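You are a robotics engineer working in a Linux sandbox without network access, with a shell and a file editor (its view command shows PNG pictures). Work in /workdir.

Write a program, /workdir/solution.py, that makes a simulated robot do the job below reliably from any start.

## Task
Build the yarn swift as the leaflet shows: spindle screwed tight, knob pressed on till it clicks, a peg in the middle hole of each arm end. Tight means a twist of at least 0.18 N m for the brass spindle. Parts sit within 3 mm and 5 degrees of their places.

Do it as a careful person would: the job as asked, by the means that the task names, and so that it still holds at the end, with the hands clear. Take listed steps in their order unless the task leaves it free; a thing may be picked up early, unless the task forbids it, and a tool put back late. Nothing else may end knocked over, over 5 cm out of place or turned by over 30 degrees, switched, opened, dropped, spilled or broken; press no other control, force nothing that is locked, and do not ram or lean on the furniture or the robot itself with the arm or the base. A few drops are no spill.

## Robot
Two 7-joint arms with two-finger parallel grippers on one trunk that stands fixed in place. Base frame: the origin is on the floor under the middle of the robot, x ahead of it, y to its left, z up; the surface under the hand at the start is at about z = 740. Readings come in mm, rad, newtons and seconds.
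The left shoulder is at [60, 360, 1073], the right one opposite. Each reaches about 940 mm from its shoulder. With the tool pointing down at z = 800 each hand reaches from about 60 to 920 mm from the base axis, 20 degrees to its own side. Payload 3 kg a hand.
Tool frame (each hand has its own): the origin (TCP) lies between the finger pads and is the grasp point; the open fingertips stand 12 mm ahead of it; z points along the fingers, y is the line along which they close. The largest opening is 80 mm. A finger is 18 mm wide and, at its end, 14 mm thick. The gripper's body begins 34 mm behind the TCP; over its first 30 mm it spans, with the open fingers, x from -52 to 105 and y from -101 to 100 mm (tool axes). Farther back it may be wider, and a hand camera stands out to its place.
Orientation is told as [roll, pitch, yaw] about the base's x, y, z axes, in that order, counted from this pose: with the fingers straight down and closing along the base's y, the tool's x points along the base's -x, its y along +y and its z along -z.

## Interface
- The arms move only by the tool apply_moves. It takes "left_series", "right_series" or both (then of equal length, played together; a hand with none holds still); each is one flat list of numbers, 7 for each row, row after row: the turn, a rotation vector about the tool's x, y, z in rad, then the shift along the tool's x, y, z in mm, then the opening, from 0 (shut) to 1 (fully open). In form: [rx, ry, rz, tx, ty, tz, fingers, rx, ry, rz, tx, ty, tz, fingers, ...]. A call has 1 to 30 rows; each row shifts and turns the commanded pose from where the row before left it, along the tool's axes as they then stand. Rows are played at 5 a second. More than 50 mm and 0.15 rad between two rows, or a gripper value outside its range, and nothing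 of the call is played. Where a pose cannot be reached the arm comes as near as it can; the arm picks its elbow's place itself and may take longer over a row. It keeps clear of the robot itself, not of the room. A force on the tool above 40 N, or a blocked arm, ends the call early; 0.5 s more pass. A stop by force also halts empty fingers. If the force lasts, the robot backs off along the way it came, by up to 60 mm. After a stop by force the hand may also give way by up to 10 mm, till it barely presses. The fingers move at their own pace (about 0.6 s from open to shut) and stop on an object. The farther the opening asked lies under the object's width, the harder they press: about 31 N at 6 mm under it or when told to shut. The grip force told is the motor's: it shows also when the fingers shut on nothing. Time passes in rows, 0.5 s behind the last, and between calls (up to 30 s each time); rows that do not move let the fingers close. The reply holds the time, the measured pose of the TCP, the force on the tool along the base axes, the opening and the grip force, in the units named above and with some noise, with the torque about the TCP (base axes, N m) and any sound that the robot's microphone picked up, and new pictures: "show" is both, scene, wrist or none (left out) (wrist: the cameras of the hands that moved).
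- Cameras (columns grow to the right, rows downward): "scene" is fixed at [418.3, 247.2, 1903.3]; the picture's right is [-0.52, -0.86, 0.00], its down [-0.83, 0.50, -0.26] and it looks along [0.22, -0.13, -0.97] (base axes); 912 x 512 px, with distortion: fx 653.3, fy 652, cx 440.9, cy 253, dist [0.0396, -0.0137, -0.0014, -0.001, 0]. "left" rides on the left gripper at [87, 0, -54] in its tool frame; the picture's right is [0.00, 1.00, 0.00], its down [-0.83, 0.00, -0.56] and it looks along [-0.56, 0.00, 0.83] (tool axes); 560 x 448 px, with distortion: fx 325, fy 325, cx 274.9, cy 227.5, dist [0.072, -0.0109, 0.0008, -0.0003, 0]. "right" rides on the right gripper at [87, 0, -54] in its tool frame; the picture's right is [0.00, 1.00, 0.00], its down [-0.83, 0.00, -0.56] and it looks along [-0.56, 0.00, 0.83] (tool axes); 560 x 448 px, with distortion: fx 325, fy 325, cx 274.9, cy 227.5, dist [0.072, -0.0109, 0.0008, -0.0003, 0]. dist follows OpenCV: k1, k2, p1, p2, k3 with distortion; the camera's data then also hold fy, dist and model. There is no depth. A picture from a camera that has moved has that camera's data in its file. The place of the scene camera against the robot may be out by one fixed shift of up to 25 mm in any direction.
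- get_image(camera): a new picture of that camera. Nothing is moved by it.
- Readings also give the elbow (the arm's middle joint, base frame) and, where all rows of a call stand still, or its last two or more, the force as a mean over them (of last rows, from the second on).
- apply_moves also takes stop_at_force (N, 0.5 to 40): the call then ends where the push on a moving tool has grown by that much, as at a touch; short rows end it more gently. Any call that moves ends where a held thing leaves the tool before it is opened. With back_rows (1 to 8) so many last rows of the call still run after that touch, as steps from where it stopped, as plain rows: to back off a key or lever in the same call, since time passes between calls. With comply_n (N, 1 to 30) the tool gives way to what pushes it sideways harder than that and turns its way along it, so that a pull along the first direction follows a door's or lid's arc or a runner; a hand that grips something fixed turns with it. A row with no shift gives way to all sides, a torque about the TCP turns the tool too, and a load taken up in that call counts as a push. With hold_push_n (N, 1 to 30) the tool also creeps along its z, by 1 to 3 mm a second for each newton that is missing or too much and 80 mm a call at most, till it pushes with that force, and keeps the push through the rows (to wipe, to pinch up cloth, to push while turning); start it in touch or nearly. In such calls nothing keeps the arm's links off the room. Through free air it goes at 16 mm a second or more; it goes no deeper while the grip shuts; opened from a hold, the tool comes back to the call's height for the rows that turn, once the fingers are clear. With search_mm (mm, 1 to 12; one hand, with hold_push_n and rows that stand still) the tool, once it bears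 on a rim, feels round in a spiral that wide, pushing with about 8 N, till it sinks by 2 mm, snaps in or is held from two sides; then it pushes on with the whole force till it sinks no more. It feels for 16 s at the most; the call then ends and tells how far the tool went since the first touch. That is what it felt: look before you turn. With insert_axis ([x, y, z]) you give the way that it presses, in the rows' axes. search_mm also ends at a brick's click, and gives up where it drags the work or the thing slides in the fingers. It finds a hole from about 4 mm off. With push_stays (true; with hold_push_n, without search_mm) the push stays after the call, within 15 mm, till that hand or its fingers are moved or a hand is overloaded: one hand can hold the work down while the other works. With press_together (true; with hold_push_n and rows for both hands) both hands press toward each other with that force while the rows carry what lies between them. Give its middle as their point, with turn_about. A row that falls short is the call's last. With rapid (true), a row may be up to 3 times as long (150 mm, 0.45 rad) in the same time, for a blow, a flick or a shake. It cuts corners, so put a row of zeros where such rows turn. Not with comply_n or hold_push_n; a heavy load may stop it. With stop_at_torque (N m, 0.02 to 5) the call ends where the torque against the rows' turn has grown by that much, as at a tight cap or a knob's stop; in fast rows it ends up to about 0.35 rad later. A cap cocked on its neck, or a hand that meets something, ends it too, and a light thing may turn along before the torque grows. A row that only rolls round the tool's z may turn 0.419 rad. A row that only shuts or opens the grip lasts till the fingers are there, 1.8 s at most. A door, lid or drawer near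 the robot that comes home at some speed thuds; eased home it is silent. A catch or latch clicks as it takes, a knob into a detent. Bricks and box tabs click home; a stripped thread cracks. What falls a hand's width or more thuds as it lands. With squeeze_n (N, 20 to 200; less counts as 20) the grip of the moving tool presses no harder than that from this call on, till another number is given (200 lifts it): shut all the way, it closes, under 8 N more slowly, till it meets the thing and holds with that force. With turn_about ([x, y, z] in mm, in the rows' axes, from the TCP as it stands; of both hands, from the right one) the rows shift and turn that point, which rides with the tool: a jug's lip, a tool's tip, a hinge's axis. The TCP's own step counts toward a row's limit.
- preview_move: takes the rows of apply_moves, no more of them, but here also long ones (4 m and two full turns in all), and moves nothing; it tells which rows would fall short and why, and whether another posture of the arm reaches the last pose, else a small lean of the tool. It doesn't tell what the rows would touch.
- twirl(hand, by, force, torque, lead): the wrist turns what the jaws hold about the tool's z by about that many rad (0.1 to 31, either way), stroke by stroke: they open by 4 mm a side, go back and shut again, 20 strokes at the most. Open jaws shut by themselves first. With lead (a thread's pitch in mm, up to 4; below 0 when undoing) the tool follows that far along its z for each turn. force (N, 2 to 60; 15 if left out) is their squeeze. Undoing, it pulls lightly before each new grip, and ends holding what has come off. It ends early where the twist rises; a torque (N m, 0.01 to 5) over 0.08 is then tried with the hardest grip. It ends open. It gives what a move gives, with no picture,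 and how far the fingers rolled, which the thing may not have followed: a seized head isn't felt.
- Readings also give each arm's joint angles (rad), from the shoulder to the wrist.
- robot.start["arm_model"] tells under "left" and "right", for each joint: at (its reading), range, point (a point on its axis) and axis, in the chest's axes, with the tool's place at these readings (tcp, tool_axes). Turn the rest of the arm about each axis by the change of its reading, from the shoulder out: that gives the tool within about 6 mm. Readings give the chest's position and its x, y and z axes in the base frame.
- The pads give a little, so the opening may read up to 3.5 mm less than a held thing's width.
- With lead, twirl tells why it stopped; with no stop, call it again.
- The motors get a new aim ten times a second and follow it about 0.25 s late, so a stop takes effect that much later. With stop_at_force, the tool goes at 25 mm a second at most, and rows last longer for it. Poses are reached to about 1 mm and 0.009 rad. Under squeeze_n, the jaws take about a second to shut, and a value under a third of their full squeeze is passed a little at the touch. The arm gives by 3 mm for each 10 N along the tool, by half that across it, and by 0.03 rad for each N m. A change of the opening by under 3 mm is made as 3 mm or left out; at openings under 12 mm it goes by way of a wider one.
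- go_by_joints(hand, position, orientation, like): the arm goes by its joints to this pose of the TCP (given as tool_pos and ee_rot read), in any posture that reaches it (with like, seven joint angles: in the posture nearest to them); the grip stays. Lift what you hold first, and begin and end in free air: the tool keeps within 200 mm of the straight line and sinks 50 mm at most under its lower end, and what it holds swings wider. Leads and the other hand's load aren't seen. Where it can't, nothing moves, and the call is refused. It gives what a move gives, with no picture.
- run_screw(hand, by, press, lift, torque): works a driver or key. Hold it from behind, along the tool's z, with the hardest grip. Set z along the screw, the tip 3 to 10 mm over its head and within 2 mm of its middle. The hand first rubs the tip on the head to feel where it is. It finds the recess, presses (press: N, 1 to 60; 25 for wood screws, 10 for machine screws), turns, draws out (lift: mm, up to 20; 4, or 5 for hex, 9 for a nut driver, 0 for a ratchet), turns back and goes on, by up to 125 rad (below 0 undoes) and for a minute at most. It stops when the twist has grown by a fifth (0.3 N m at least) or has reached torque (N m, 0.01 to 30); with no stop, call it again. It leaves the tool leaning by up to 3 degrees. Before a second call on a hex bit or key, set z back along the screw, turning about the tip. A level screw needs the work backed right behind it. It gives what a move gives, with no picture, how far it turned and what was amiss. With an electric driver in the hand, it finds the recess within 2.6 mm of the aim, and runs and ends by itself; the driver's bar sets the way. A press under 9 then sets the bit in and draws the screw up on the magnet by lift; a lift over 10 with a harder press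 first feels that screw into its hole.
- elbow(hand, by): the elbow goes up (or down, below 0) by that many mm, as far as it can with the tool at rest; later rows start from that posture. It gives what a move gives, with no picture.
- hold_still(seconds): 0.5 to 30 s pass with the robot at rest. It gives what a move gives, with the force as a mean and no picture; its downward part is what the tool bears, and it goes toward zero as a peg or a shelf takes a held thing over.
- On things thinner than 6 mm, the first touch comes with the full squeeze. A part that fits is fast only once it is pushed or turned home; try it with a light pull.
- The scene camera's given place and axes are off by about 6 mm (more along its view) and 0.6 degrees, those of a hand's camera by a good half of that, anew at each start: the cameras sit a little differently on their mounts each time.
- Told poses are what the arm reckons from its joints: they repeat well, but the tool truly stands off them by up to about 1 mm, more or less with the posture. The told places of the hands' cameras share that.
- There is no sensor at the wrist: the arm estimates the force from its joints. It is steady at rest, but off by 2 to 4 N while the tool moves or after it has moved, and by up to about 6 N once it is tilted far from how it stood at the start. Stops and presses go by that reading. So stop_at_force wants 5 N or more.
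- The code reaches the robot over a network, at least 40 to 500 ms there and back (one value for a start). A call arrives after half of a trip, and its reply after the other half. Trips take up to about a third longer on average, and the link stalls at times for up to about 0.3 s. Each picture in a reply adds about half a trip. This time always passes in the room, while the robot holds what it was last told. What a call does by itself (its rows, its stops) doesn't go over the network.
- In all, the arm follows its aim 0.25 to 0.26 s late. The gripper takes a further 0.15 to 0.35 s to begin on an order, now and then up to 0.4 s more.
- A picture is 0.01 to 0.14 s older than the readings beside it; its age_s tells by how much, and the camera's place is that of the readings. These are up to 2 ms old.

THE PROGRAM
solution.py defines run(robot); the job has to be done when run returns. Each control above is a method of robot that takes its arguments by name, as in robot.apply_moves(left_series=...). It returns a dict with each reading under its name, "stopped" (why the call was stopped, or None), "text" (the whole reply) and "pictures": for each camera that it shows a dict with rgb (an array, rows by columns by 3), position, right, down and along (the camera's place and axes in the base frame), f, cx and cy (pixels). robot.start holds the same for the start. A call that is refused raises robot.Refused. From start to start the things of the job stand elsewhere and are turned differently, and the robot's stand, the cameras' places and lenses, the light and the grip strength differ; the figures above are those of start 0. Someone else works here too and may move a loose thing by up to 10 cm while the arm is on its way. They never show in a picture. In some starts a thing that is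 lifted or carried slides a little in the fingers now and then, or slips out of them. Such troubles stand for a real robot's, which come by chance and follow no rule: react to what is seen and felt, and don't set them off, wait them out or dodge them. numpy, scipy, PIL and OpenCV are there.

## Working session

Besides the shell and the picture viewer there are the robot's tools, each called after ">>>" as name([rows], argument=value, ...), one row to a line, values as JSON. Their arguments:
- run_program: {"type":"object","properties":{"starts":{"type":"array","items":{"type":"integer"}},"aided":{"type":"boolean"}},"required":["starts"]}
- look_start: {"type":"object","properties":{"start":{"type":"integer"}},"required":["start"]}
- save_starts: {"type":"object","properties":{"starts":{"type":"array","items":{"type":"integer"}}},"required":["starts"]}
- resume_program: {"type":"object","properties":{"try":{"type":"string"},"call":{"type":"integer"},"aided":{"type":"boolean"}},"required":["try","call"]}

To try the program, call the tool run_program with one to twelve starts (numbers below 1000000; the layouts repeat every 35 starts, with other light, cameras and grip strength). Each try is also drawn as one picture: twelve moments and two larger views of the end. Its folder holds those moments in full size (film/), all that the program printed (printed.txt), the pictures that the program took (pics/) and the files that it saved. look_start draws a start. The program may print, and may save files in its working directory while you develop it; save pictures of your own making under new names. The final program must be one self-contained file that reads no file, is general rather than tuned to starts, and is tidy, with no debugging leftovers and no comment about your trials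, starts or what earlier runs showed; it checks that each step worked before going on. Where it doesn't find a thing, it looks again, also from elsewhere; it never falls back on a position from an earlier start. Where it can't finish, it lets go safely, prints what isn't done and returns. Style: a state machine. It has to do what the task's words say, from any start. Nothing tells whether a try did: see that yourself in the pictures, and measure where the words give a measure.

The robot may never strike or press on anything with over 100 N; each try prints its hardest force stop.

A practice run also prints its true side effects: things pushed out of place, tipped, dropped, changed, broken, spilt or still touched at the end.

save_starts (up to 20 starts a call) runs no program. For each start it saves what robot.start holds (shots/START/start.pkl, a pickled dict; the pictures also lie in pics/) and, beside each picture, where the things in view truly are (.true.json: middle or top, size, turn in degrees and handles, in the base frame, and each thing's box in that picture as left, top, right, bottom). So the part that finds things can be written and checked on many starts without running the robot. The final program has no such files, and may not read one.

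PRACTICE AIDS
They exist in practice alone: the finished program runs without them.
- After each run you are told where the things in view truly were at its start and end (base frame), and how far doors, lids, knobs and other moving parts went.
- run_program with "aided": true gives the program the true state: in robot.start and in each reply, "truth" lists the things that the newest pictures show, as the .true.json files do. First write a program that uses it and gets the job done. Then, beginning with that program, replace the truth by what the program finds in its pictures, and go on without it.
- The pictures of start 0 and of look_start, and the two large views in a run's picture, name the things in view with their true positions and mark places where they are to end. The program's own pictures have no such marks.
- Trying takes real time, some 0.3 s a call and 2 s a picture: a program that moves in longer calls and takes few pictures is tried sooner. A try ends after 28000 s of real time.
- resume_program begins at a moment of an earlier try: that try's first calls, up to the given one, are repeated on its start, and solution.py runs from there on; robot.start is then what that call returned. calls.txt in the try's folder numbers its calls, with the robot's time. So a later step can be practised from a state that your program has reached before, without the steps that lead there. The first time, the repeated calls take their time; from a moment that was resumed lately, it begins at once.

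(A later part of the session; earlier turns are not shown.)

>>> run_program(starts=[0,1,2,3,4,5,6,7,8,9,10,11])

```text
start 0: the program ran to its end; ended at 38 s after 13 calls; force stops 0; side effects: none; picture: runs/007_start0/film.png
truly, at the start (base frame, mm): 
truly, at the end (base frame, mm): 
left go [ 400.  420. 1060.] err [ 0.  -0.1 -0.5] [-0.002 -0.004 -0.002] F [0.8, -0.3, 0.4] w 80.2 t 2.0
right go [ 610. -370. 1080.] err [-0.5  0.6  0.4] [ 0.0085 -0.005   0.0019] F [1.9, 0.0, 0.0] w 80.2 t 3.5
right go [ 610.  -50. 1080.] err [-0.3  1.   0. ] [-0.0019 -0.001   0.0007] F [0.4, 0.1, 0.1] w 80.2 t 6.2
right go [ 691.7 -229.9  958.3] err [0.5 0.2 0. ] [-0.0007  0.0012  0.0038] F [0.0, 0.4, 1.4] w 80.2 t 9.7
right go [ 586.6 -200.   950.3] err [ 0.1 -0.6 -0.4] [ 0.005  -0.001   0.0005] F [1.6, 1.4, -0.8] w 80.2 t 13.2
right go [ 688.8 -171.1  958.3] err [-0.1  1.4  0.2] [-0.0029  0.002  -0.0053] F [0.3, 0.8, 0.8] w 80.2 t 16.3
right go [ 400. -400. 1060.] err [-0.4 -0.1 -0.8] [ 0.005 -0.002  0.004] F [2.4, 0.5, -0.8] w 80.2 t 19.4
left go [ 610.  370. 1080.] err [0.  0.2 0.5] [ 0.0038  0.001  -0.0004] F [-0.6, -0.2, -2.0] w 80.2 t 21.6
left go [ 610.   50. 1080.] err [ 0.4  0.7 -0.5] [ 0.0066 -0.001   0.0016] F [0.5, 0.0, -0.4] w 80.2 t 24.4
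left go [691.7 329.9 958.3] err [-0.1  0.1  0.7] [-0.0019 -0.0005 -0.004 ] F [-0.6, -1.4, -1.2] w 80.2 t 27.7
left go [586.6 300.  950.3] err [ 0.2  0.4 -0.1] [ 0.002  -0.003   0.0042] F [-0.9, 0.0, 0.0] w 80.2 t 31.0
left go [688.8 271.1 958.3] err [0.  0.4 0. ] [-0.0005  0.0043  0.007 ] F [-2.2, -0.5, -1.6] w 80.2 t 34.2
left go [ 400.  420. 1060.] err [ 0.   0.1 -0.8] [-0.002 -0.007 -0.002] F [0.7, -0.5, -1.4] w 80.2 t 37.4

start 1: the program ran to its end; ended at 34 s after 13 calls; force stops 0; side effects: none; picture: runs/007_start1/film.png
truly, at the start (base frame, mm): 
truly, at the end (base frame, mm): 
left go [ 400.  420. 1060.] err [-0.6 -0.1 -0.3] [-0.006  0.     0.   ] F [0.0, -0.6, -1.4] w 80.1 t 2.1
right go [ 610. -370. 1080.] err [0.3 1.3 0.5] [-0.0019 -0.001  -0.0023] F [-0.9, -1.1, 0.7] w 80.1 t 4.9
right go [ 610.  -50. 1080.] err [-0.8  1.1  0. ] [-0.0038  0.001  -0.0026] F [-0.4, 0.1, -0.9] w 80.1 t 7.2
right go [ 691.7 -229.9  958.3] err [0.  0.8 0.3] [ 0.0019 -0.0005  0.007 ] F [-1.3, 0.0, 0.1] w 80.1 t 10.2
right go [ 586.6 -200.   950.3] err [-0.2  0.5  0.1] [-0.001  -0.003  -0.0001] F [-1.8, 0.7, -0.7] w 80.1 t 13.1
right go [ 688.8 -171.1  958.3] err [-0.7  1.4  0.4] [ 0.0035 -0.0007 -0.0015] F [-0.2, 0.4, -0.7] w 80.1 t 15.8
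right go [ 400. -400. 1060.] err [-0.1  0.2 -0.7] [ 0.005 -0.003  0.002] F [-1.4, 2.3, 0.3] w 80.1 t 18.5
left go [ 610.  370. 1080.] err [ 0.4  0.1 -0.1] [0.    0.004 0.   ] F [-0.4, 2.3, -1.2] w 80.1 t 20.4
left go [ 610.   50. 1080.] err [-0.3  0.1 -0.5] [ 0.0047  0.002  -0.0007] F [-1.0, 2.4, 0.0] w 80.1 t 22.7
left go [691.7 329.9 958.3] err [0.3 0.2 0.2] [-0.    -0.    -0.007] F [0.1, -0.1, 0.3] w 80.1 t 25.6
left go [586.6 300.  950.3] err [-0.2  0.1 -0.2] [-0.004  -0.003   0.0026] F [1.9, 1.3, -0.1] w 80.1 t 28.5
left go [688.8 271.1 958.3] err [0.5 0.3 0.2] [ 0.0019 -0.0007  0.003 ] F [-0.9, 1.2, -1.2] w 80.1 t 31.3
left go [ 400.  420. 1060.] err [-0.1  0.3 -1. ] [-0.001 -0.005 -0.002] F [0.9, 1.3, -1.1] w 80.1 t 34.0

start 2: the program ran to its end; ended at 32 s after 13 calls; force stops 0; side effects: none; picture: runs/007_start2/film.png
truly, at the start (base frame, mm): 
truly, at the end (base frame, mm): 
left go [ 400.  420. 1060.] err [-0.9  0.5 -0.7] [-0.002  0.002  0.002] F [0.2, 2.0, 1.7] w 80.2 t 2.0
right go [ 610. -370. 1080.] err [-1.  -0.9  0.4] [-0.0019 -0.003   0.0007] F [-0.6, -0.8, 0.7] w 80.2 t 3.5
right go [ 610.  -50. 1080.] err [-0.5 -0.2  0.2] [-0.0028 -0.001  -0.001 ] F [-0.1, 0.3, 2.2] w 80.2 t 5.8
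right go [ 691.7 -229.9  958.3] err [-0.4 -0.4 -0.5] [-0.0005 -0.0019  0.0005] F [-2.7, 1.5, 1.3] w 80.2 t 8.6
right go [ 586.6 -200.   950.3] err [-0.6  0.2  0.3] [0.    0.001 0.   ] F [-0.5, 0.8, 2.0] w 80.2 t 11.4
right go [ 688.8 -171.1  958.3] err [-0.3  0.5 -0.1] [ 0.0047  0.0018 -0.004 ] F [-0.5, 0.6, 0.1] w 80.2 t 14.0
right go [ 400. -400. 1060.] err [-1.   0.5 -1. ] [ 0.    -0.002  0.004] F [-0.2, 0.5, 1.0] w 80.2 t 16.6
left go [ 610.  370. 1080.] err [-0.1 -0.2  0.3] [-0.0019 -0.003   0.0027] F [-0.5, 0.1, 2.0] w 80.2 t 18.4
left go [ 610.   50. 1080.] err [-0.1  1.  -0.1] [ 0.0019 -0.004   0.0033] F [-0.1, 0.7, 1.3] w 80.2 t 20.6
left go [691.7 329.9 958.3] err [ 0.1  0.3 -0.8] [-0.0015  0.0016 -0.0055] F [0.5, -1.4, 0.7] w 80.2 t 23.5
left go [586.6 300.  950.3] err [-0.3  0.6 -0. ] [ 0.    -0.002  0.003] F [1.1, -0.7, -0.3] w 80.2 t 26.3
left go [688.8 271.1 958.3] err [0.3 0.3 0.9] [-0.0035 -0.0007  0.0045] F [-0.5, 0.5, 1.6] w 80.2 t 28.9
left go [ 400.  420. 1060.] err [ 0.1  0.1 -1. ] [-0.    -0.005 -0.007] F [-0.2, 0.4, 1.5] w 80.2 t 31.5

start 3: the program ran to its end; ended at 33 s after 13 calls; force stops 0; side effects: none; picture: runs/007_start3/film.png
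truly, at the start (base frame, mm): 
truly, at the end (base frame, mm): 
left go [ 400.  420. 1060.] err [-0.5 -0.2 -0.1] [-0.004 -0.005 -0.002] F [0.6, 0.2, 1.5] w 79.9 t 1.8
right go [ 610. -370. 1080.] err [-0.3 -0.5  0.2] [ 0.    -0.001  0.004] F [2.4, -0.3, -0.8] w 79.9 t 3.5
right go [ 610.  -50. 1080.] err [-0.5  0.   0. ] [-0.0038  0.001   0.0034] F [2.6, -2.1, -0.2] w 79.9 t 5.8
right go [ 691.7 -229.9  958.3] err [-0.5  1.  -0.7] [-0.0024 -0.0013  0.0045] F [0.0, 0.0, -1.4] w 79.9 t 8.7
right go [ 586.6 -200.   950.3] err [-0.4  0.6  0.2] [ 0.005  -0.002  -0.0035] F [1.6, -1.6, 0.1] w 79.9 t 11.8
right go [ 688.8 -171.1  958.3] err [-0.5 -0.2 -0.2] [ 0.004   0.0036 -0.0035] F [-0.4, -0.3, 0.3] w 79.9 t 14.4
right go [ 400. -400. 1060.] err [ 0.3  0.9 -0.8] [ 0.005 -0.002  0.002] F [0.7, -0.3, -2.2] w 79.9 t 18.0
left go [ 610.  370. 1080.] err [0.  0.6 0. ] [-0.0038  0.001   0.0014] F [-0.9, 2.0, -0.2] w 79.9 t 19.8
left go [ 610.   50. 1080.] err [0.4 0.5 0.5] [0.0019 0.001  0.0023] F [0.5, 1.1, 0.6] w 79.9 t 22.1
left go [691.7 329.9 958.3] err [-0.3 -0.1  0.4] [-0.0013  0.0047 -0.0008] F [0.3, 0.7, 1.3] w 79.9 t 25.0
left go [586.6 300.  950.3] err [ 0.   0.4 -0.1] [ 0.002  -0.005   0.0042] F [0.7, 0.2, -2.3] w 79.9 t 27.9
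left go [688.8 271.1 958.3] err [-0.4 -0.1 -0.2] [0.0017 0.0045 0.0028] F [0.5, 0.4, -0.5] w 79.9 t 30.6
left go [ 400.  420. 1060.] err [-0.4  0.2 -0.5] [ 0.     0.    -0.007] F [2.4, 0.2, 0.0] w 79.9 t 33.3

start 4: the program ran to its end; ended at 35 s after 13 calls; force stops 0; side effects: none; picture: runs/007_start4/film.png
truly, at the start (base frame, mm): 
truly, at the end (base frame, mm): 
left go [ 400.  420. 1060.] err [-0.1 -0.5 -0.5] [-0.003 -0.002 -0.002] F [-0.4, -0.4, -0.3] w 80.0 t 2.3
right go [ 610. -370. 1080.] err [-0.3  0.2 -0.1] [ 0.0028 -0.001  -0.001 ] F [-1.6, 0.1, 1.8] w 80.0 t 3.9
right go [ 610.  -50. 1080.] err [ 0.2 -0.1  0.6] [-0.0019 -0.001  -0.0013] F [-0.7, -2.0, 1.6] w 80.0 t 6.4
right go [ 691.7 -229.9  958.3] err [-0.4  0.5 -0.4] [ 0.0033 -0.0029  0.0005] F [-0.4, 1.1, 1.4] w 80.0 t 9.5
right go [ 586.6 -200.   950.3] err [ 0.4 -0.1 -0. ] [ 0.002  -0.001  -0.0018] F [1.3, -1.9, -0.7] w 80.0 t 12.5
right go [ 688.8 -171.1  958.3] err [0.4 0.5 0.3] [0.0031 0.0002 0.0028] F [-2.9, -1.3, -0.7] w 80.0 t 15.5
right go [ 400. -400. 1060.] err [-0.3  0.3 -0.2] [ 0.    -0.004  0.   ] F [-2.2, -1.6, 0.0] w 80.0 t 18.6
left go [ 610.  370. 1080.] err [0.1 0.4 0.5] [-0.0019 -0.001   0.0027] F [-1.3, -0.2, 0.6] w 80.0 t 20.6
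left go [ 610.   50. 1080.] err [-0.3  0.8 -0.2] [ 0.0028 -0.001   0.002 ] F [-0.2, 0.5, 0.9] w 80.0 t 23.1
left go [691.7 329.9 958.3] err [ 0.3 -0.6  0.3] [ 0.001   0.0003 -0.002 ] F [0.5, 0.3, 0.0] w 80.0 t 26.2
left go [586.6 300.  950.3] err [-0.2  1.  -0.2] [ 0.    -0.001  0.002] F [0.5, 0.7, -0.6] w 80.0 t 29.3
left go [688.8 271.1 958.3] err [-0.1  0.4  0.5] [-0.0014  0.0047  0.002 ] F [-2.0, -0.7, 0.5] w 80.0 t 32.2
left go [ 400.  420. 1060.] err [ 0.   0.1 -0.9] [-0.004 -0.007 -0.005] F [0.5, -0.5, 0.6] w 80.0 t 35.1

start 5: the program ran to its end; ended at 35 s after 13 calls; force stops 0; side effects: none; picture: runs/007_start5/film.png
truly, at the start (base frame, mm): 
truly, at the end (base frame, mm): 
left go [ 400.  420. 1060.] err [-0.7  0.5 -0.5] [-0.004 -0.002 -0.004] F [-0.5, -1.2, 0.5] w 80.0 t 1.7
right go [ 610. -370. 1080.] err [-0.2  0.   0.7] [ 0.0038 -0.001   0.0016] F [0.1, 1.6, -1.0] w 80.0 t 3.5
right go [ 610.  -50. 1080.] err [ 0.1  0.1 -0.4] [-0.0038 -0.001   0.0034] F [-0.4, -0.5, 0.0] w 80.0 t 5.9
right go [ 691.7 -229.9  958.3] err [-0.3 -0.1  0.2] [-0.0005 -0.0019  0.0005] F [1.4, 1.8, -0.6] w 80.0 t 8.9
right go [ 586.6 -200.   950.3] err [ 0.2 -0.3 -0.4] [-0.001  -0.001  -0.0011] F [1.3, -0.2, -0.9] w 80.0 t 11.8
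right go [ 688.8 -171.1  958.3] err [-0.4  0.5 -0.6] [-0.0055  0.0031 -0.0008] F [0.2, -0.3, -0.8] w 80.0 t 14.6
right go [ 400. -400. 1060.] err [-0.7  0.7 -1.3] [ 0.002 -0.001  0.002] F [1.3, 0.5, -1.8] w 80.0 t 17.3
left go [ 610.  370. 1080.] err [0.3 0.6 1.2] [-0.0038 -0.001  -0.0006] F [-1.1, -0.5, -0.6] w 80.0 t 20.0
left go [ 610.   50. 1080.] err [0.1 0.8 0.9] [-0.0038 -0.001  -0.0006] F [-0.5, -0.7, -1.1] w 80.0 t 23.1
left go [691.7 329.9 958.3] err [0.8 1.4 0.6] [-0.0019 -0.0005 -0.002 ] F [-1.8, 0.1, -0.8] w 80.0 t 26.1
left go [586.6 300.  950.3] err [ 0.7  0.5 -0.2] [-0.002  -0.001   0.0018] F [-0.4, 0.5, -0.4] w 80.0 t 29.8
left go [688.8 271.1 958.3] err [ 0.2 -0.6 -0.2] [ 0.0009 -0.0004  0.001 ] F [-0.5, -0.2, 0.5] w 80.0 t 32.5
left go [ 400.  420. 1060.] err [ 0.5  0.4 -0.9] [-0.003 -0.004 -0.002] F [-0.1, -0.1, -0.6] w 80.0 t 35.3

start 6: the program ran to its end; ended at 36 s after 13 calls; force stops 0; side effects: none; picture: runs/007_start6/film.png
truly, at the start (base frame, mm): 
truly, at the end (base frame, mm): 
left go [ 400.  420. 1060.] err [-0.1  0.  -1.1] [-0.004 -0.002 -0.002] F [0.5, -1.0, -0.4] w 80.1 t 2.3
right go [ 610. -370. 1080.] err [-0.4  0.5  0.1] [ 0.0019 -0.004   0.0013] F [-1.2, 0.3, -0.4] w 80.1 t 3.6
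right go [ 610.  -50. 1080.] err [-0.2 -0.4  0.3] [-0.0019 -0.004   0.0007] F [-1.7, -1.3, -0.1] w 80.1 t 6.0
right go [ 691.7 -229.9  958.3] err [-0.7  0.3 -0.1] [0.0005 0.0019 0.0055] F [0.3, 0.4, 1.3] w 80.1 t 8.9
right go [ 586.6 -200.   950.3] err [0.1 0.1 0.2] [ 0.002  -0.001  -0.0018] F [1.4, -0.8, -0.6] w 80.1 t 11.9
right go [ 688.8 -171.1  958.3] err [-0.5  0.4 -0.3] [ 0.0028  0.0011 -0.004 ] F [-1.2, 0.3, 0.6] w 80.1 t 14.7
right go [ 400. -400. 1060.] err [-0.6  0.4 -0.5] [ 0.002 -0.002  0.003] F [1.8, 0.6, 0.4] w 80.1 t 17.5
left go [ 610.  370. 1080.] err [-0.1  1.7  0.9] [-0.0038  0.001   0.0014] F [0.3, -0.7, -0.5] w 80.1 t 20.1
left go [ 610.   50. 1080.] err [0.8 2.  0.4] [-0.0038  0.001   0.0014] F [-0.1, -0.6, -0.4] w 80.1 t 23.3
left go [691.7 329.9 958.3] err [ 0.5 -0.5  0.5] [ 0.0014  0.0024 -0.0015] F [-0.1, -1.3, -0.3] w 80.1 t 27.0
left go [586.6 300.  950.3] err [0.1 0.5 0.1] [-0.005  -0.001   0.0065] F [-0.3, 0.6, -0.2] w 80.1 t 30.0
left go [688.8 271.1 958.3] err [ 0.2 -0.3  0.3] [-0.0045 -0.0034  0.0042] F [2.6, 0.3, 0.2] w 80.1 t 32.8
left go [ 400.  420. 1060.] err [-0.1  0.2 -0.4] [-0.001 -0.002 -0.002] F [1.0, -2.0, -0.1] w 80.1 t 35.7

start 7: the program ran to its end; ended at 39 s after 13 calls; force stops 0; side effects: none; picture: runs/007_start7/film.png
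truly, at the start (base frame, mm): 
truly, at the end (base frame, mm): 
left go [ 400.  420. 1060.] err [ 1.  -0.2 -0.7] [ 0.     0.    -0.002] F [-1.7, 0.5, -0.2] w 80.0 t 2.9
right go [ 610. -370. 1080.] err [-0.4  0.3 -0.1] [-0.0019 -0.006   0.0037] F [-1.9, 1.1, 0.5] w 80.0 t 4.2
right go [ 610.  -50. 1080.] err [-0.1  0.   0. ] [-0.0019  0.001   0.0007] F [-0.9, 0.5, -1.2] w 80.0 t 6.8
right go [ 691.7 -229.9  958.3] err [-0.2  0.9  0.3] [ 0.    -0.     0.007] F [0.3, 2.5, -0.4] w 80.0 t 9.9
right go [ 586.6 -200.   950.3] err [ 0.2  0.  -0.2] [ 0.002  -0.003   0.0002] F [0.6, -0.4, 0.6] w 80.0 t 13.0
right go [ 688.8 -171.1  958.3] err [-0.4  0.5 -0.2] [0.0017 0.0038 0.0037] F [-2.0, 0.1, -0.2] w 80.0 t 16.0
right go [ 400. -400. 1060.] err [-0.2 -0.1 -1.3] [ 0.002 -0.002  0.007] F [0.7, 2.3, 0.5] w 80.0 t 18.9
left go [ 610.  370. 1080.] err [-1.3  1.5  0.5] [ 0.    -0.001  0.002] F [0.0, -0.3, 0.8] w 80.0 t 21.6
left go [ 610.   50. 1080.] err [ 0.3  2.1 -0.1] [-0.     0.001  0.002] F [-1.1, 0.3, 0.1] w 80.0 t 24.9
left go [691.7 329.9 958.3] err [ 0.4 -0.7  0.1] [ 0.002  -0.0035  0.004 ] F [-0.1, 0.6, -0.1] w 80.0 t 28.8
left go [586.6 300.  950.3] err [ 0.3 -0.3 -0.1] [-0.001  -0.001  -0.0001] F [0.4, 0.4, -0.6] w 80.0 t 32.0
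left go [688.8 271.1 958.3] err [0.5 1.  0.2] [-0.0007 -0.0018  0.0045] F [-0.3, 0.7, 0.6] w 80.0 t 35.6
left go [ 400.  420. 1060.] err [-0.1  0.6 -0.9] [-0.004 -0.002 -0.002] F [-0.1, 1.4, 0.2] w 80.0 t 38.7

start 8: the program ran to its end; ended at 37 s after 13 calls; force stops 0; side effects: none; picture: runs/007_start8/film.png
truly, at the start (base frame, mm): 
truly, at the end (base frame, mm): 
left go [ 400.  420. 1060.] err [-1.1 -0.8 -0.5] [-0.003 -0.005 -0.002] F [1.3, -0.1, 0.1] w 79.9 t 2.5
right go [ 610. -370. 1080.] err [-0.3  0.   0.1] [ 0.0019 -0.001   0.0013] F [-0.9, 0.8, -0.3] w 79.9 t 4.4
right go [ 610.  -50. 1080.] err [0.3 0.2 0.2] [-0.0038 -0.004   0.0014] F [2.1, 0.3, -0.4] w 79.9 t 7.0
right go [ 691.7 -229.9  958.3] err [-0.1  0.7 -0.2] [0.0024 0.0013 0.0035] F [0.0, 3.0, 1.0] w 79.9 t 10.2
right go [ 586.6 -200.   950.3] err [ 0.4  0.6 -0. ] [ 0.002  -0.003  -0.0028] F [1.5, 1.6, -0.1] w 79.9 t 13.3
right go [ 688.8 -171.1  958.3] err [ 0.4  0.8 -0.1] [ 0.0007 -0.0018 -0.0015] F [-0.6, 0.4, -0.6] w 79.9 t 16.4
right go [ 400. -400. 1060.] err [-0.4  0.6 -1.2] [ 0.002 -0.004  0.004] F [1.1, 4.0, -0.5] w 79.9 t 19.4
left go [ 610.  370. 1080.] err [-1.1  0.   0.3] [0.0038 0.002  0.0016] F [1.0, -1.2, 0.6] w 79.9 t 21.4
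left go [ 610.   50. 1080.] err [-0.5  0.2 -0.1] [0.0047 0.001  0.0013] F [1.1, -0.2, 1.0] w 79.9 t 24.0
left go [691.7 329.9 958.3] err [-0.7 -0.4 -0.3] [-0.0046  0.0017  0.0007] F [1.3, -0.7, -0.1] w 79.9 t 27.2
left go [586.6 300.  950.3] err [-1.3  0.3 -0.3] [ 0.001  -0.005   0.0051] F [0.8, 0.5, 0.2] w 79.9 t 30.3
left go [688.8 271.1 958.3] err [-0.4  0.   0.8] [-0.0007 -0.0018  0.0045] F [0.7, -0.5, 2.1] w 79.9 t 33.3
left go [ 400.  420. 1060.] err [-0.7  0.6 -0.9] [-0.005  0.    -0.002] F [0.1, -0.5, -0.6] w 79.9 t 36.5

start 9: the program ran to its end; ended at 37 s after 13 calls; force stops 0; side effects: none; picture: runs/007_start9/film.png
truly, at the start (base frame, mm): 
truly, at the end (base frame, mm): 
left go [ 400.  420. 1060.] err [-1.2  0.6  0.1] [-0.003  0.    -0.003] F [-0.1, -0.4, -0.1] w 79.9 t 2.1
right go [ 610. -370. 1080.] err [-0.4  1.1  0. ] [ 0.0038  0.001  -0.0034] F [0.0, 0.6, -0.3] w 79.9 t 4.7
right go [ 610.  -50. 1080.] err [0.2 0.6 0.5] [-0.0009  0.001  -0.0017] F [-2.0, 0.9, 0.5] w 79.9 t 7.8
right go [ 691.7 -229.9  958.3] err [-0.2  0.9  0.1] [0.002  0.0035 0.006 ] F [-1.2, -0.3, -0.2] w 79.9 t 10.7
right go [ 586.6 -200.   950.3] err [-0.3  0.3 -0.1] [ 0.003  -0.001  -0.0017] F [0.2, -0.9, 0.7] w 79.9 t 13.7
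right go [ 688.8 -171.1  958.3] err [-0.4  0.2  0.1] [ 0.0002  0.0022 -0.0005] F [-2.4, 0.1, 0.0] w 79.9 t 16.4
right go [ 400. -400. 1060.] err [-0.9  0.8 -0.9] [ 0.009 -0.004  0.002] F [1.6, 0.1, -0.5] w 79.9 t 19.1
left go [ 610.  370. 1080.] err [-1.2  1.6  0.8] [-0.0019 -0.004   0.0007] F [-0.6, 0.0, 0.1] w 79.9 t 21.7
left go [ 610.   50. 1080.] err [0.1 1.  0.3] [ 0.    -0.004  0.   ] F [-1.7, 0.8, 0.5] w 79.9 t 24.8
left go [691.7 329.9 958.3] err [0.3 0.7 0.6] [-0.0009 -0.0043 -0.003 ] F [-0.5, -0.3, 0.5] w 79.9 t 27.7
left go [586.6 300.  950.3] err [0.1 0.5 0.3] [ 0.    -0.005  0.002] F [0.1, 0.4, -0.1] w 79.9 t 30.8
left go [688.8 271.1 958.3] err [0.  0.4 0. ] [-0.0028  0.0011  0.001 ] F [-1.5, 1.5, 1.1] w 79.9 t 33.6
left go [ 400.  420. 1060.] err [ 0.5  0.8 -0.2] [0.    0.    0.002] F [-1.2, 0.7, 0.7] w 79.9 t 37.1

start 10: the program ran to its end; ended at 32 s after 13 calls; force stops 0; side effects: none; picture: runs/007_start10/film.png
truly, at the start (base frame, mm): 
truly, at the end (base frame, mm): 
left go [ 400.  420. 1060.] err [-0.1 -0.2 -0.6] [-0.002 -0.002 -0.002] F [0.2, -0.1, -1.5] w 80.1 t 1.6
right go [ 610. -370. 1080.] err [-0.6 -0.2  0.4] [ 0.0019 -0.003   0.0023] F [0.0, -0.2, -0.3] w 80.1 t 3.4
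right go [ 610.  -50. 1080.] err [ 0.2 -0.2  0.3] [-0.0028 -0.005   0.003 ] F [0.1, -1.5, -1.9] w 80.1 t 5.6
right go [ 691.7 -229.9  958.3] err [-0.6  1.1 -0.3] [ 0.0009 -0.0043  0.005 ] F [-0.9, -0.3, -0.7] w 80.1 t 8.4
right go [ 586.6 -200.   950.3] err [ 0.3 -0.3 -0.2] [-0.001  -0.001  -0.0021] F [0.8, 1.9, 1.3] w 80.1 t 11.2
right go [ 688.8 -171.1  958.3] err [-0.2 -0.5  0.3] [ 0.0035 -0.0007 -0.0015] F [-0.6, 1.4, -1.1] w 80.1 t 13.8
right go [ 400. -400. 1060.] err [-0.7  0.1 -0.9] [ 0.005 -0.003  0.   ] F [1.7, 1.9, -0.9] w 80.1 t 16.4
left go [ 610.  370. 1080.] err [-0.4 -1.1  0.3] [0.0019 0.001  0.0003] F [-1.8, 1.1, -1.5] w 80.1 t 18.2
left go [ 610.   50. 1080.] err [-0.7  0.   0.3] [ 0.0047 -0.001   0.0013] F [0.2, 1.0, -1.6] w 80.1 t 20.4
left go [691.7 329.9 958.3] err [-0.1  0.2 -0.2] [ 0.0039 -0.0029 -0.001 ] F [1.2, 0.4, -1.0] w 80.1 t 23.5
left go [586.6 300.  950.3] err [0.  0.7 0.1] [-0.005  -0.001   0.0045] F [1.7, 0.0, 0.1] w 80.1 t 26.3
left go [688.8 271.1 958.3] err [-0.2 -0.5 -0.1] [0.0016 0.0014 0.0015] F [-1.4, 0.9, 0.0] w 80.1 t 28.9
left go [ 400.  420. 1060.] err [ 0.4  0.3 -0.5] [ 0.002 -0.005 -0.002] F [0.7, -0.4, -1.4] w 80.1 t 31.6

start 11: the program ran to its end; ended at 31 s after 13 calls; force stops 0; side effects: none; picture: runs/007_start11/film.png
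truly, at the start (base frame, mm): 
truly, at the end (base frame, mm): 
left go [ 400.  420. 1060.] err [-0.3 -0.3  0.2] [-0.002 -0.002 -0.   ] F [0.4, -0.9, 0.5] w 80.0 t 1.6
right go [ 610. -370. 1080.] err [ 0.  -0.5  0.6] [ 0.0038 -0.005   0.0006] F [0.5, 2.8, 1.7] w 80.0 t 3.4
right go [ 610.  -50. 1080.] err [-0.1 -0.7  0. ] [-0.0038 -0.005  -0.0006] F [1.0, 0.8, 0.6] w 80.0 t 5.6
right go [ 691.7 -229.9  958.3] err [-0.3  0.1 -0.6] [0.0001 0.004  0.001 ] F [-0.5, 2.6, 0.9] w 80.0 t 8.4
right go [ 586.6 -200.   950.3] err [-0.3  0.  -0.1] [ 0.002  -0.     -0.0018] F [-0.6, 1.6, 0.6] w 80.0 t 11.2
right go [ 688.8 -171.1  958.3] err [-0.7 -0.6  0.1] [0.0021 0.0029 0.0015] F [-2.0, 1.8, 1.6] w 80.0 t 13.9
right go [ 400. -400. 1060.] err [-0.6  0.2 -1. ] [ 0.007 -0.002  0.003] F [1.0, 2.6, 2.5] w 80.0 t 16.5
left go [ 610.  370. 1080.] err [-0.2 -0.1 -0.2] [ 0.0047 -0.001   0.0023] F [-0.2, -0.8, -0.1] w 80.0 t 18.2
left go [ 610.   50. 1080.] err [ 0.1 -0.4  0.6] [ 0.0066 -0.003   0.0026] F [1.0, 0.5, -0.2] w 80.0 t 20.5
left go [691.7 329.9 958.3] err [ 0.6 -0.6  0.5] [-0.0027  0.0023 -0.0013] F [0.5, -1.9, -0.4] w 80.0 t 23.3
left go [586.6 300.  950.3] err [ 0.2  0.  -0.3] [ 0.002  -0.003   0.0022] F [1.1, -0.5, -0.2] w 80.0 t 26.1
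left go [688.8 271.1 958.3] err [0.8 0.  0.6] [-0.0005  0.0043  0.006 ] F [-0.7, 0.3, -0.9] w 80.0 t 28.7
left go [ 400.  420. 1060.] err [ 0.2 -0.2 -1.2] [-0.003 -0.002 -0.004] F [1.4, -2.1, -0.7] w 80.0 t 31.3
```

```bash
cd /workdir; ls; wc -l src/* dev/*; cat solution.py
```

```text
dev
pics
runs
shots
solution.py
src
start0
   91 src/00_head.py
  151 src/10_shapes.py
   37 src/15_parts.py
  250 src/20_vision.py
   41 dev/cam.py
   21 dev/geo.py
   46 dev/geo2.py
   17 dev/lib.py
   36 dev/mo.py
   16 dev/mont.py
   12 dev/t1.py
  718 total
import numpy as np, cv2, pickle
from scipy.spatial.transform import Rotation as Rot
R0=np.diag([-1.,1,-1])
def rpy(r,p,y): return Rot.from_euler('xyz',[r,p,y]).as_matrix()@R0
class M:
    def __init__(s,robot):
        s.r=robot; s.last=robot.start; s.op={'left':1.,'right':1.}; s.cmd={h:s.pose(h) for h in s.op}
    def pose(s,h):
        return np.array(s.last[h+'_tool_pos'],float), rpy(*s.last[h+'_ee_rot'])
    def rows(s,h,p,R,op=None,step=40,ang=0.13,n=1,frm=None):
        p0,Ra=frm or s.cmd[h]
        op=s.op[h] if op is None else op
        s.op[h]=op
        rv=Rot.from_matrix(Ra.T@R).as_rotvec()
        n=int(max(n,np.ceil(np.linalg.norm(p-p0)/step),np.ceil(np.linalg.norm(rv)/ang)))
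        out=[];Rc=Ra
        for i in range(n):
            out.append([*(rv/n),*(Rc.T@(p-p0)/n),op]); Rc=Rc@Rot.from_rotvec(rv/n).as_matrix()
        return out
    def play(s,h,rows,show=None,**kw):
        for i in range(0,len(rows),30):
            k=dict(kw)
            if show and i+30>=len(rows): k['show']=show
            s.last=s.r.apply_moves(**{h+'_series':[float(v) for r in rows[i:i+30] for v in r]},**k)
            if s.last['stopped']: print('stopped',s.last['stopped']); break
        return s.last
    def go(s,h,p,R,op=None,show=None,step=40,n=1,**kw):
        p=np.array(p,float)
        r=s.play(h,s.rows(h,p,R,op,step=step,n=n),show,**kw)
        q,Q=s.pose(h)
        s.cmd[h]=(q,Q) if r['stopped'] or np.linalg.norm(q-p)>8 else (p,R)
        print(h,'go',p.round(1),'err',(q-p).round(1),np.round(Rot.from_matrix(Q@R.T).as_rotvec(),4),'F',r[h+'_contact_force'],'w',r[h+'_gripper_width'],'t',r['clock'])
        return r
CAM=np.array([87,0,-54.]); ALONG=np.array([-.562,0,.827])
def lookpose(target,dist,R):
    return np.array(target)-dist*(R@ALONG)-R@CAM
def run(robot):
    m=M(robot)
    D=rpy(0,0,0)
    park={'left':[400,420,1060],'right':[400,-400,1060]}
    m.go('left',park['left'],D)
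    for h,s in (('right',-1),('left',1)):
        m.go(h,[610,s*370,1080],rpy(0,0.35,0),show='wrist')
        m.go(h,[610,s*50,1080],rpy(0,0.35,0),show='wrist')
        T=[700,300 if s>0 else -200,750]
        for ya,pi,d in ((-s*1.3,0.25,300),(0,-0.1,320),(s*1.2,0.25,300)):
            R=rpy(0,pi,ya)
            m.go(h,lookpose(T,d,R),R,show='wrist')
        m.go(h,park[h],D)
```

```bash
cd /workdir; cat src/00_head.py src/10_shapes.py src/15_parts.py
```

```text
"""Builds the yarn swift: two crossed feet, brass spindle, two crossed arms, knob, four pegs.

The hand cameras calibrate themselves on the parts and find each part by fitting its shape to
the edges in the pictures.  A state machine takes the leaflet's steps in order, checks each one
and repeats what failed.  Units are mm, rad and N; a pose is a 4 x 4 matrix in the base frame.
"""
import itertools
import math

import cv2
import numpy as np
from scipy.spatial import ConvexHull
from scipy.spatial.transform import Rotation

PI = math.pi
UP = np.array([0.0, 0.0, 1.0])
HANDS = ("left", "right")


class Trouble(Exception):
    """A step did not work."""


# ---------------------------------------------------------------- poses

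def pose(point=(0, 0, 0), turn=(0, 0, 0)):
    out = np.eye(4)
    out[:3, :3] = cv2.Rodrigues(np.array(turn, float))[0]
    out[:3, 3] = point
    return out


def shift(x=0.0, y=0.0, z=0.0):
    out = np.eye(4)
    out[:3, 3] = x, y, z
    return out


def about(axis, angle):
    return pose(turn=np.eye(3)["xyz".index(axis)] * angle)


def flat(x, y, z, yaw=0.0):
    return pose((x, y, z), (0, 0, yaw))


def inverse(frame):
    out = np.eye(4)
    out[:3, :3] = frame[:3, :3].T
    out[:3, 3] = -frame[:3, :3].T @ frame[:3, 3]
    return out


def carry(frame, points):
    return np.asarray(points, float) @ frame[:3, :3].T + frame[:3, 3]


def turn_of(frame):
    return Rotation.from_matrix(frame[:3, :3]).as_rotvec()


def yaw_of(frame):
    return math.atan2(frame[1, 0], frame[0, 0])


def tilt_of(frame):
    return math.acos(np.clip(frame[2, 2], -1, 1))


def wrap(angle, period=2 * PI):
    return (angle + period / 2) % period - period / 2


def unit(vectors):
    vectors = np.asarray(vectors, float)
    return vectors / np.maximum(np.linalg.norm(vectors, axis=-1, keepdims=True), 1e-9)


def apart(a, b):
    """Distance and angle between two poses."""
    step = inverse(a) @ b
    return np.linalg.norm(step[:3, 3]), np.linalg.norm(turn_of(step))


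DOWN = about("y", PI)


def tool_at(point, yaw=0.0, pitch=0.0):
    """Fingers down, camera looking toward yaw; a positive pitch swings the fingertips back."""
    return flat(*point, yaw) @ about("y", pitch) @ DOWN


# ---------------------------------------------------------------- shapes

# Tint of each stuff against the table: log red/green, log green/blue, log brightness.
TABLE, BEECH, WALNUT, RED, BRASS, STEEL, RUBBER, PLASTIC, PAPER, YARN, BORE = range(11)
TINTS = np.array([[0, 0, 0], [0.27, 0.42, 0.15], [0.45, 0.5, -0.7], [0.8, 0.7, -0.4],
                  [0.25, 0.7, 0.2], [0.05, 0.1, 0.1], [0.08, 0.08, -1.2], [0.08, 0.08, 0.3],
                  [0.12, 0.12, 0.45], [-0.6, 0.05, -0.1], [0.3, 0.4, -2.5]])


class Solid:
    """A convex piece of a shape."""

    def __init__(self, corners, stuff):
        self.corners = np.array(corners, float)
        self.stuff = stuff
        self.planes = np.unique(ConvexHull(self.corners).equations.round(6), axis=0)
        self.middle = self.corners.mean(0)
        self.radius = np.linalg.norm(self.corners - self.middle, axis=1).max()


def box(xs, ys, zs, stuff):
    return Solid(list(itertools.product(xs, ys, zs)), stuff)


def circle(count):
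    angles = (np.arange(count) + 0.5) * 2 * PI / count
    return np.c_[np.cos(angles), np.sin(angles), np.zeros(count)]


class Shape:
    """Convex solids, and points along the edges that a picture may show.

    An edge point is a row: place, direction, the normals of its two faces, stuff inside and
    stuff outside.  The last is -1 unless the edge is a mark on a face, like a hole's rim.
    """

    def __init__(self):
        self.solids = []
        self.edges = np.zeros((0, 14))
        self.flanks = np.zeros((0, 5))

    def add_edge(self, places, directions, first, second, inside, outside=-1):
        rows = np.zeros((len(places), 14))
        rows[:, :3], rows[:, 3:6], rows[:, 6:9], rows[:, 9:12] = places, directions, first, second
        rows[:, 12:] = inside, outside
        self.edges = np.vstack([self.edges, rows])

    def add_line(self, a, b, first, second, stuff, spacing=4.0):
        a, b = np.array(a, float), np.array(b, float)
        count = int(np.clip(np.linalg.norm(b - a) / spacing + 0.37, 3, 40))
        share = (np.arange(count)[:, None] + 0.75) / (count + 0.5)
        self.add_edge(a + share * (b - a), unit(b - a), first, second, stuff)

    def add_prism(self, outline, width, stuff):
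        """Edges of an outline in x and z, counterclockwise, drawn out along y."""
        corners = np.array([(x, 0, z) for x, z in outline], float)
        sides = np.roll(corners, -1, 0) - corners
        normals = unit(np.c_[sides[:, 2], sides[:, 1], -sides[:, 0]])
        half = np.array([0, width / 2, 0])
        for i, corner in enumerate(corners):
            if sides[i - 1] @ normals[i] > 1e-6:
                self.add_line(corner - half, corner + half, normals[i - 1], normals[i], stuff, 2.0)
            if np.linalg.norm(sides[i]) > 4:
                for side in (half, -half):
                    self.add_line(corner + side, corner + sides[i] + side, normals[i], unit(side), stuff)

    def add_mark(self, middle, radius, facing, inside, outside):
        ring = circle(20)
        self.add_edge(np.array(middle) + radius * ring, np.cross(UP, ring), facing * UP, ring,
                      inside, outside)

    def add_turned(self, profile, stuff):
        """A body of revolution about z; the profile lists radius and height from below."""
        corners = np.array([(0, profile[0][1]), *profile, (0, profile[-1][1])], float)
        sides = np.diff(corners, axis=0)
        normals = unit(np.c_[sides[:, 1], -sides[:, 0]])
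        for i in range(1, len(corners) - 1):
            (radius, z), (next_radius, next_z) = corners[i], corners[i + 1]
            if sides[i - 1] @ normals[i] > 1e-6:
                ring = circle(32 if radius > 7 else 14)
                faces = [n[0] * ring + n[1] * UP for n in normals[i - 1:i + 1]]
                self.add_edge(radius * ring + z * UP, np.cross(UP, ring), *faces, stuff)
            if next_z > z:
                ring = circle(12)
                self.solids.append(Solid(np.r_[radius * ring + z * UP, next_radius * ring + next_z * UP], stuff))
                count = int((next_z - z) / 2 + 0.87)
                for share in (np.arange(count) + 0.5) / count:
                    self.flanks = np.vstack([self.flanks, [*(corners[i] + share * sides[i]), *normals[i], stuff]])

    def outline(self, eye):
        """The edge points that bound the shape, or mark it, as seen from eye."""
        edges = self.edges
        sight = unit(eye - edges[:, :3])
        first, second = (sight * edges[:, 6:9]).sum(1), (sight * edges[:, 9:12]).sum(1)
        found = [edges[np.where(edges[:, 13] >= 0, first > 0.3, first * second < 0)]]
        radius, z, out, up, stuff = self.flanks.T
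        cosine = (out * radius - up * (eye[2] - z)) / (out * max(math.hypot(*eye[:2]), 1e-6))
        seen = abs(cosine) < 0.95
        radius, z, out, up, stuff = self.flanks[seen].T
        for side in (1, -1):
            angle = math.atan2(eye[1], eye[0]) + side * np.arccos(cosine[seen])
            c, s = np.cos(angle), np.sin(angle)
            normal = np.c_[out * c, out * s, up]
            found.append(np.c_[radius * c, radius * s, z, -up * c, -up * s, out,
                               normal, normal, stuff, np.full(len(z), -1)])
        return np.vstack(found)

    def depth_along(self, eye, rays):
        """How far each unit ray runs until it meets the shape, and the stuff there."""
        depth, stuff = np.full(len(rays), np.inf), np.zeros(len(rays), int)
        for solid in self.solids:
            offset = solid.middle - eye
            near = np.flatnonzero(offset @ offset - np.maximum(rays @ offset, 0) ** 2 < solid.radius ** 2)
            if len(near):
                rate = rays[near] @ solid.planes[:, :3].T + 1e-12
                meet = -(solid.planes[:, :3] @ eye + solid.planes[:, 3]) / rate
                enter = np.where(rate < 0, meet, 0).max(1)
                hit = (enter < np.where(rate > 0, meet, np.inf).min(1)) & (enter < depth[near])
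                depth[near[hit]], stuff[near[hit]] = enter[hit], solid.stuff
        return depth, stuff

    def gap_to(self, points, within=np.inf):
        """A lower bound of each point's distance from the shape, capped at within."""
        gap = np.full(len(points), within, float)
        for solid in self.solids:
            near = np.flatnonzero(((points - solid.middle) ** 2).sum(1) < (solid.radius + within) ** 2)
            if len(near):
                beyond = (points[near] @ solid.planes[:, :3].T + solid.planes[:, 3]).max(1)
                gap[near] = np.minimum(gap[near], beyond)
        return gap


class Bar(Shape):
    """A bar with a half-lap notch; its origin is the middle of its underside as it is fitted."""

    def __init__(self, length, width, height, notch, notch_up, stuff, holes):
        super().__init__()
        self.length, self.width, self.height, self.stuff = length, width, height, stuff
        end, lap, half = length / 2, notch / 2, height / 2
        outline = [(-end, 0), (end, 0), (end, height), (lap, height), (lap, half), (-lap, half),
                   (-lap, height), (-end, height)]
        if not notch_up:
            outline = [(-x, height - z) for x, z in outline]
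        self.add_prism(outline, width, stuff)
        sides = (-width / 2, width / 2)
        self.solids = [box((-end, -lap), sides, (0, height), stuff), box((lap, end), sides, (0, height), stuff),
                       box((-lap, lap), sides, (0, half) if notch_up else (half, height), stuff)]
        for x, radius in holes:
            self.add_mark((x, 0, half if notch_up and x == 0 else height), radius, 1, BORE, stuff)


def turned(*sections):
    shape = Shape()
    for profile, stuff in sections:
        shape.add_turned(profile, stuff)
    return shape


def make_shapes(d):
    holes = [(0, d['ah0'])] + [(s * x, d['ah']) for s in (1, -1) for x in (d['h1'], d['h2'], d['h3'])]
    out = {
        "lower foot": Bar(d['fl'], d['fw'], d['fh'], d['fn'], True, WALNUT, []),
        "upper foot": Bar(d['fl'], d['fw'], d['fh'], d['fn'], False, WALNUT, [(0, d['fhole'])]),
        "lower arm": Bar(d['al'], d['aw'], d['ahh'], d['an'], True, BEECH, holes),
        "upper arm": Bar(d['al'], d['aw'], d['ahh'], d['an'], False, BEECH, holes),
        "spindle": turned(([(d['st'], -d['stl']), (d['st'], 0)], STEEL),
                          ([(d['sr'], 0), (d['sr'], 4), (d['sm'], 4), (d['sm'], d['sl'] - 4), (d['sr'], d['sl'] - 4), (d['sr'], d['sl'])], BRASS),
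                          ([(d['sp'], d['sl']), (d['sp'], d['spl'])], STEEL)),
        "knob": turned(([(d['k0'], 0), (d['k0'], d['kz0']), (d['k1'], d['kz0']), (d['k2'], d['kz2']), (d['k3'], d['kz3'])], RED)),
        "peg": turned(([(d['p0'], -16), (d['p0'], 0), (d['p1'], 0), (d['p1'], d['pz1']), (d['p2'], d['pz2']), (d['p2'], d['pz3']), (d['p4'], d['pz4']), (d['p5'], d['pz5'])], RED)),
    }
    out["lower foot"].add_mark((0, 0, d['fh'] / 2), d['ring'], 1, BRASS, WALNUT)
    out["lower foot"].add_mark((0, 0, d['fh'] / 2), d['ring0'], 1, BORE, BRASS)
    b = Shape()
    b.add_prism([(-d['bl'] / 2, 0), (d['bl'] / 2, 0), (d['bl'] / 2, d['bh']), (-d['bl'] / 2, d['bh'])], d['bw'], BEECH)
    b.solids = [box((-d['bl'] / 2, d['bl'] / 2), (-d['bw'] / 2, d['bw'] / 2), (0, d['bh']), BEECH)]
    b.add_mark((d['bx'], d['by'], d['bh']), d['br'], 1, BORE, BEECH)
    out["block"] = b
    return out


DIMS = dict(fl=220, fw=40, fh=20, fn=41.2, fhole=4.7, ring=8.1, ring0=4, al=310, aw=32, ahh=18, an=33.2, ah0=4.4, ah=5.3,
            h1=85, h2=110, h3=135, st=3.8, stl=15.5, sr=15.7, sm=14, sl=32, sp=3.9, spl=62.5,
            k0=11.2, kz0=9.4, k1=12.5, k2=14.1, kz2=20.8, k3=8.9, kz3=28.5,
            p0=4.85, p1=9, pz1=19, p2=7, pz2=30, pz3=64, p4=10, pz4=78.5, p5=5.8, pz5=84.3,
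            bl=200, bw=120, bh=24, bx=75, by=35, br=5.75)
```

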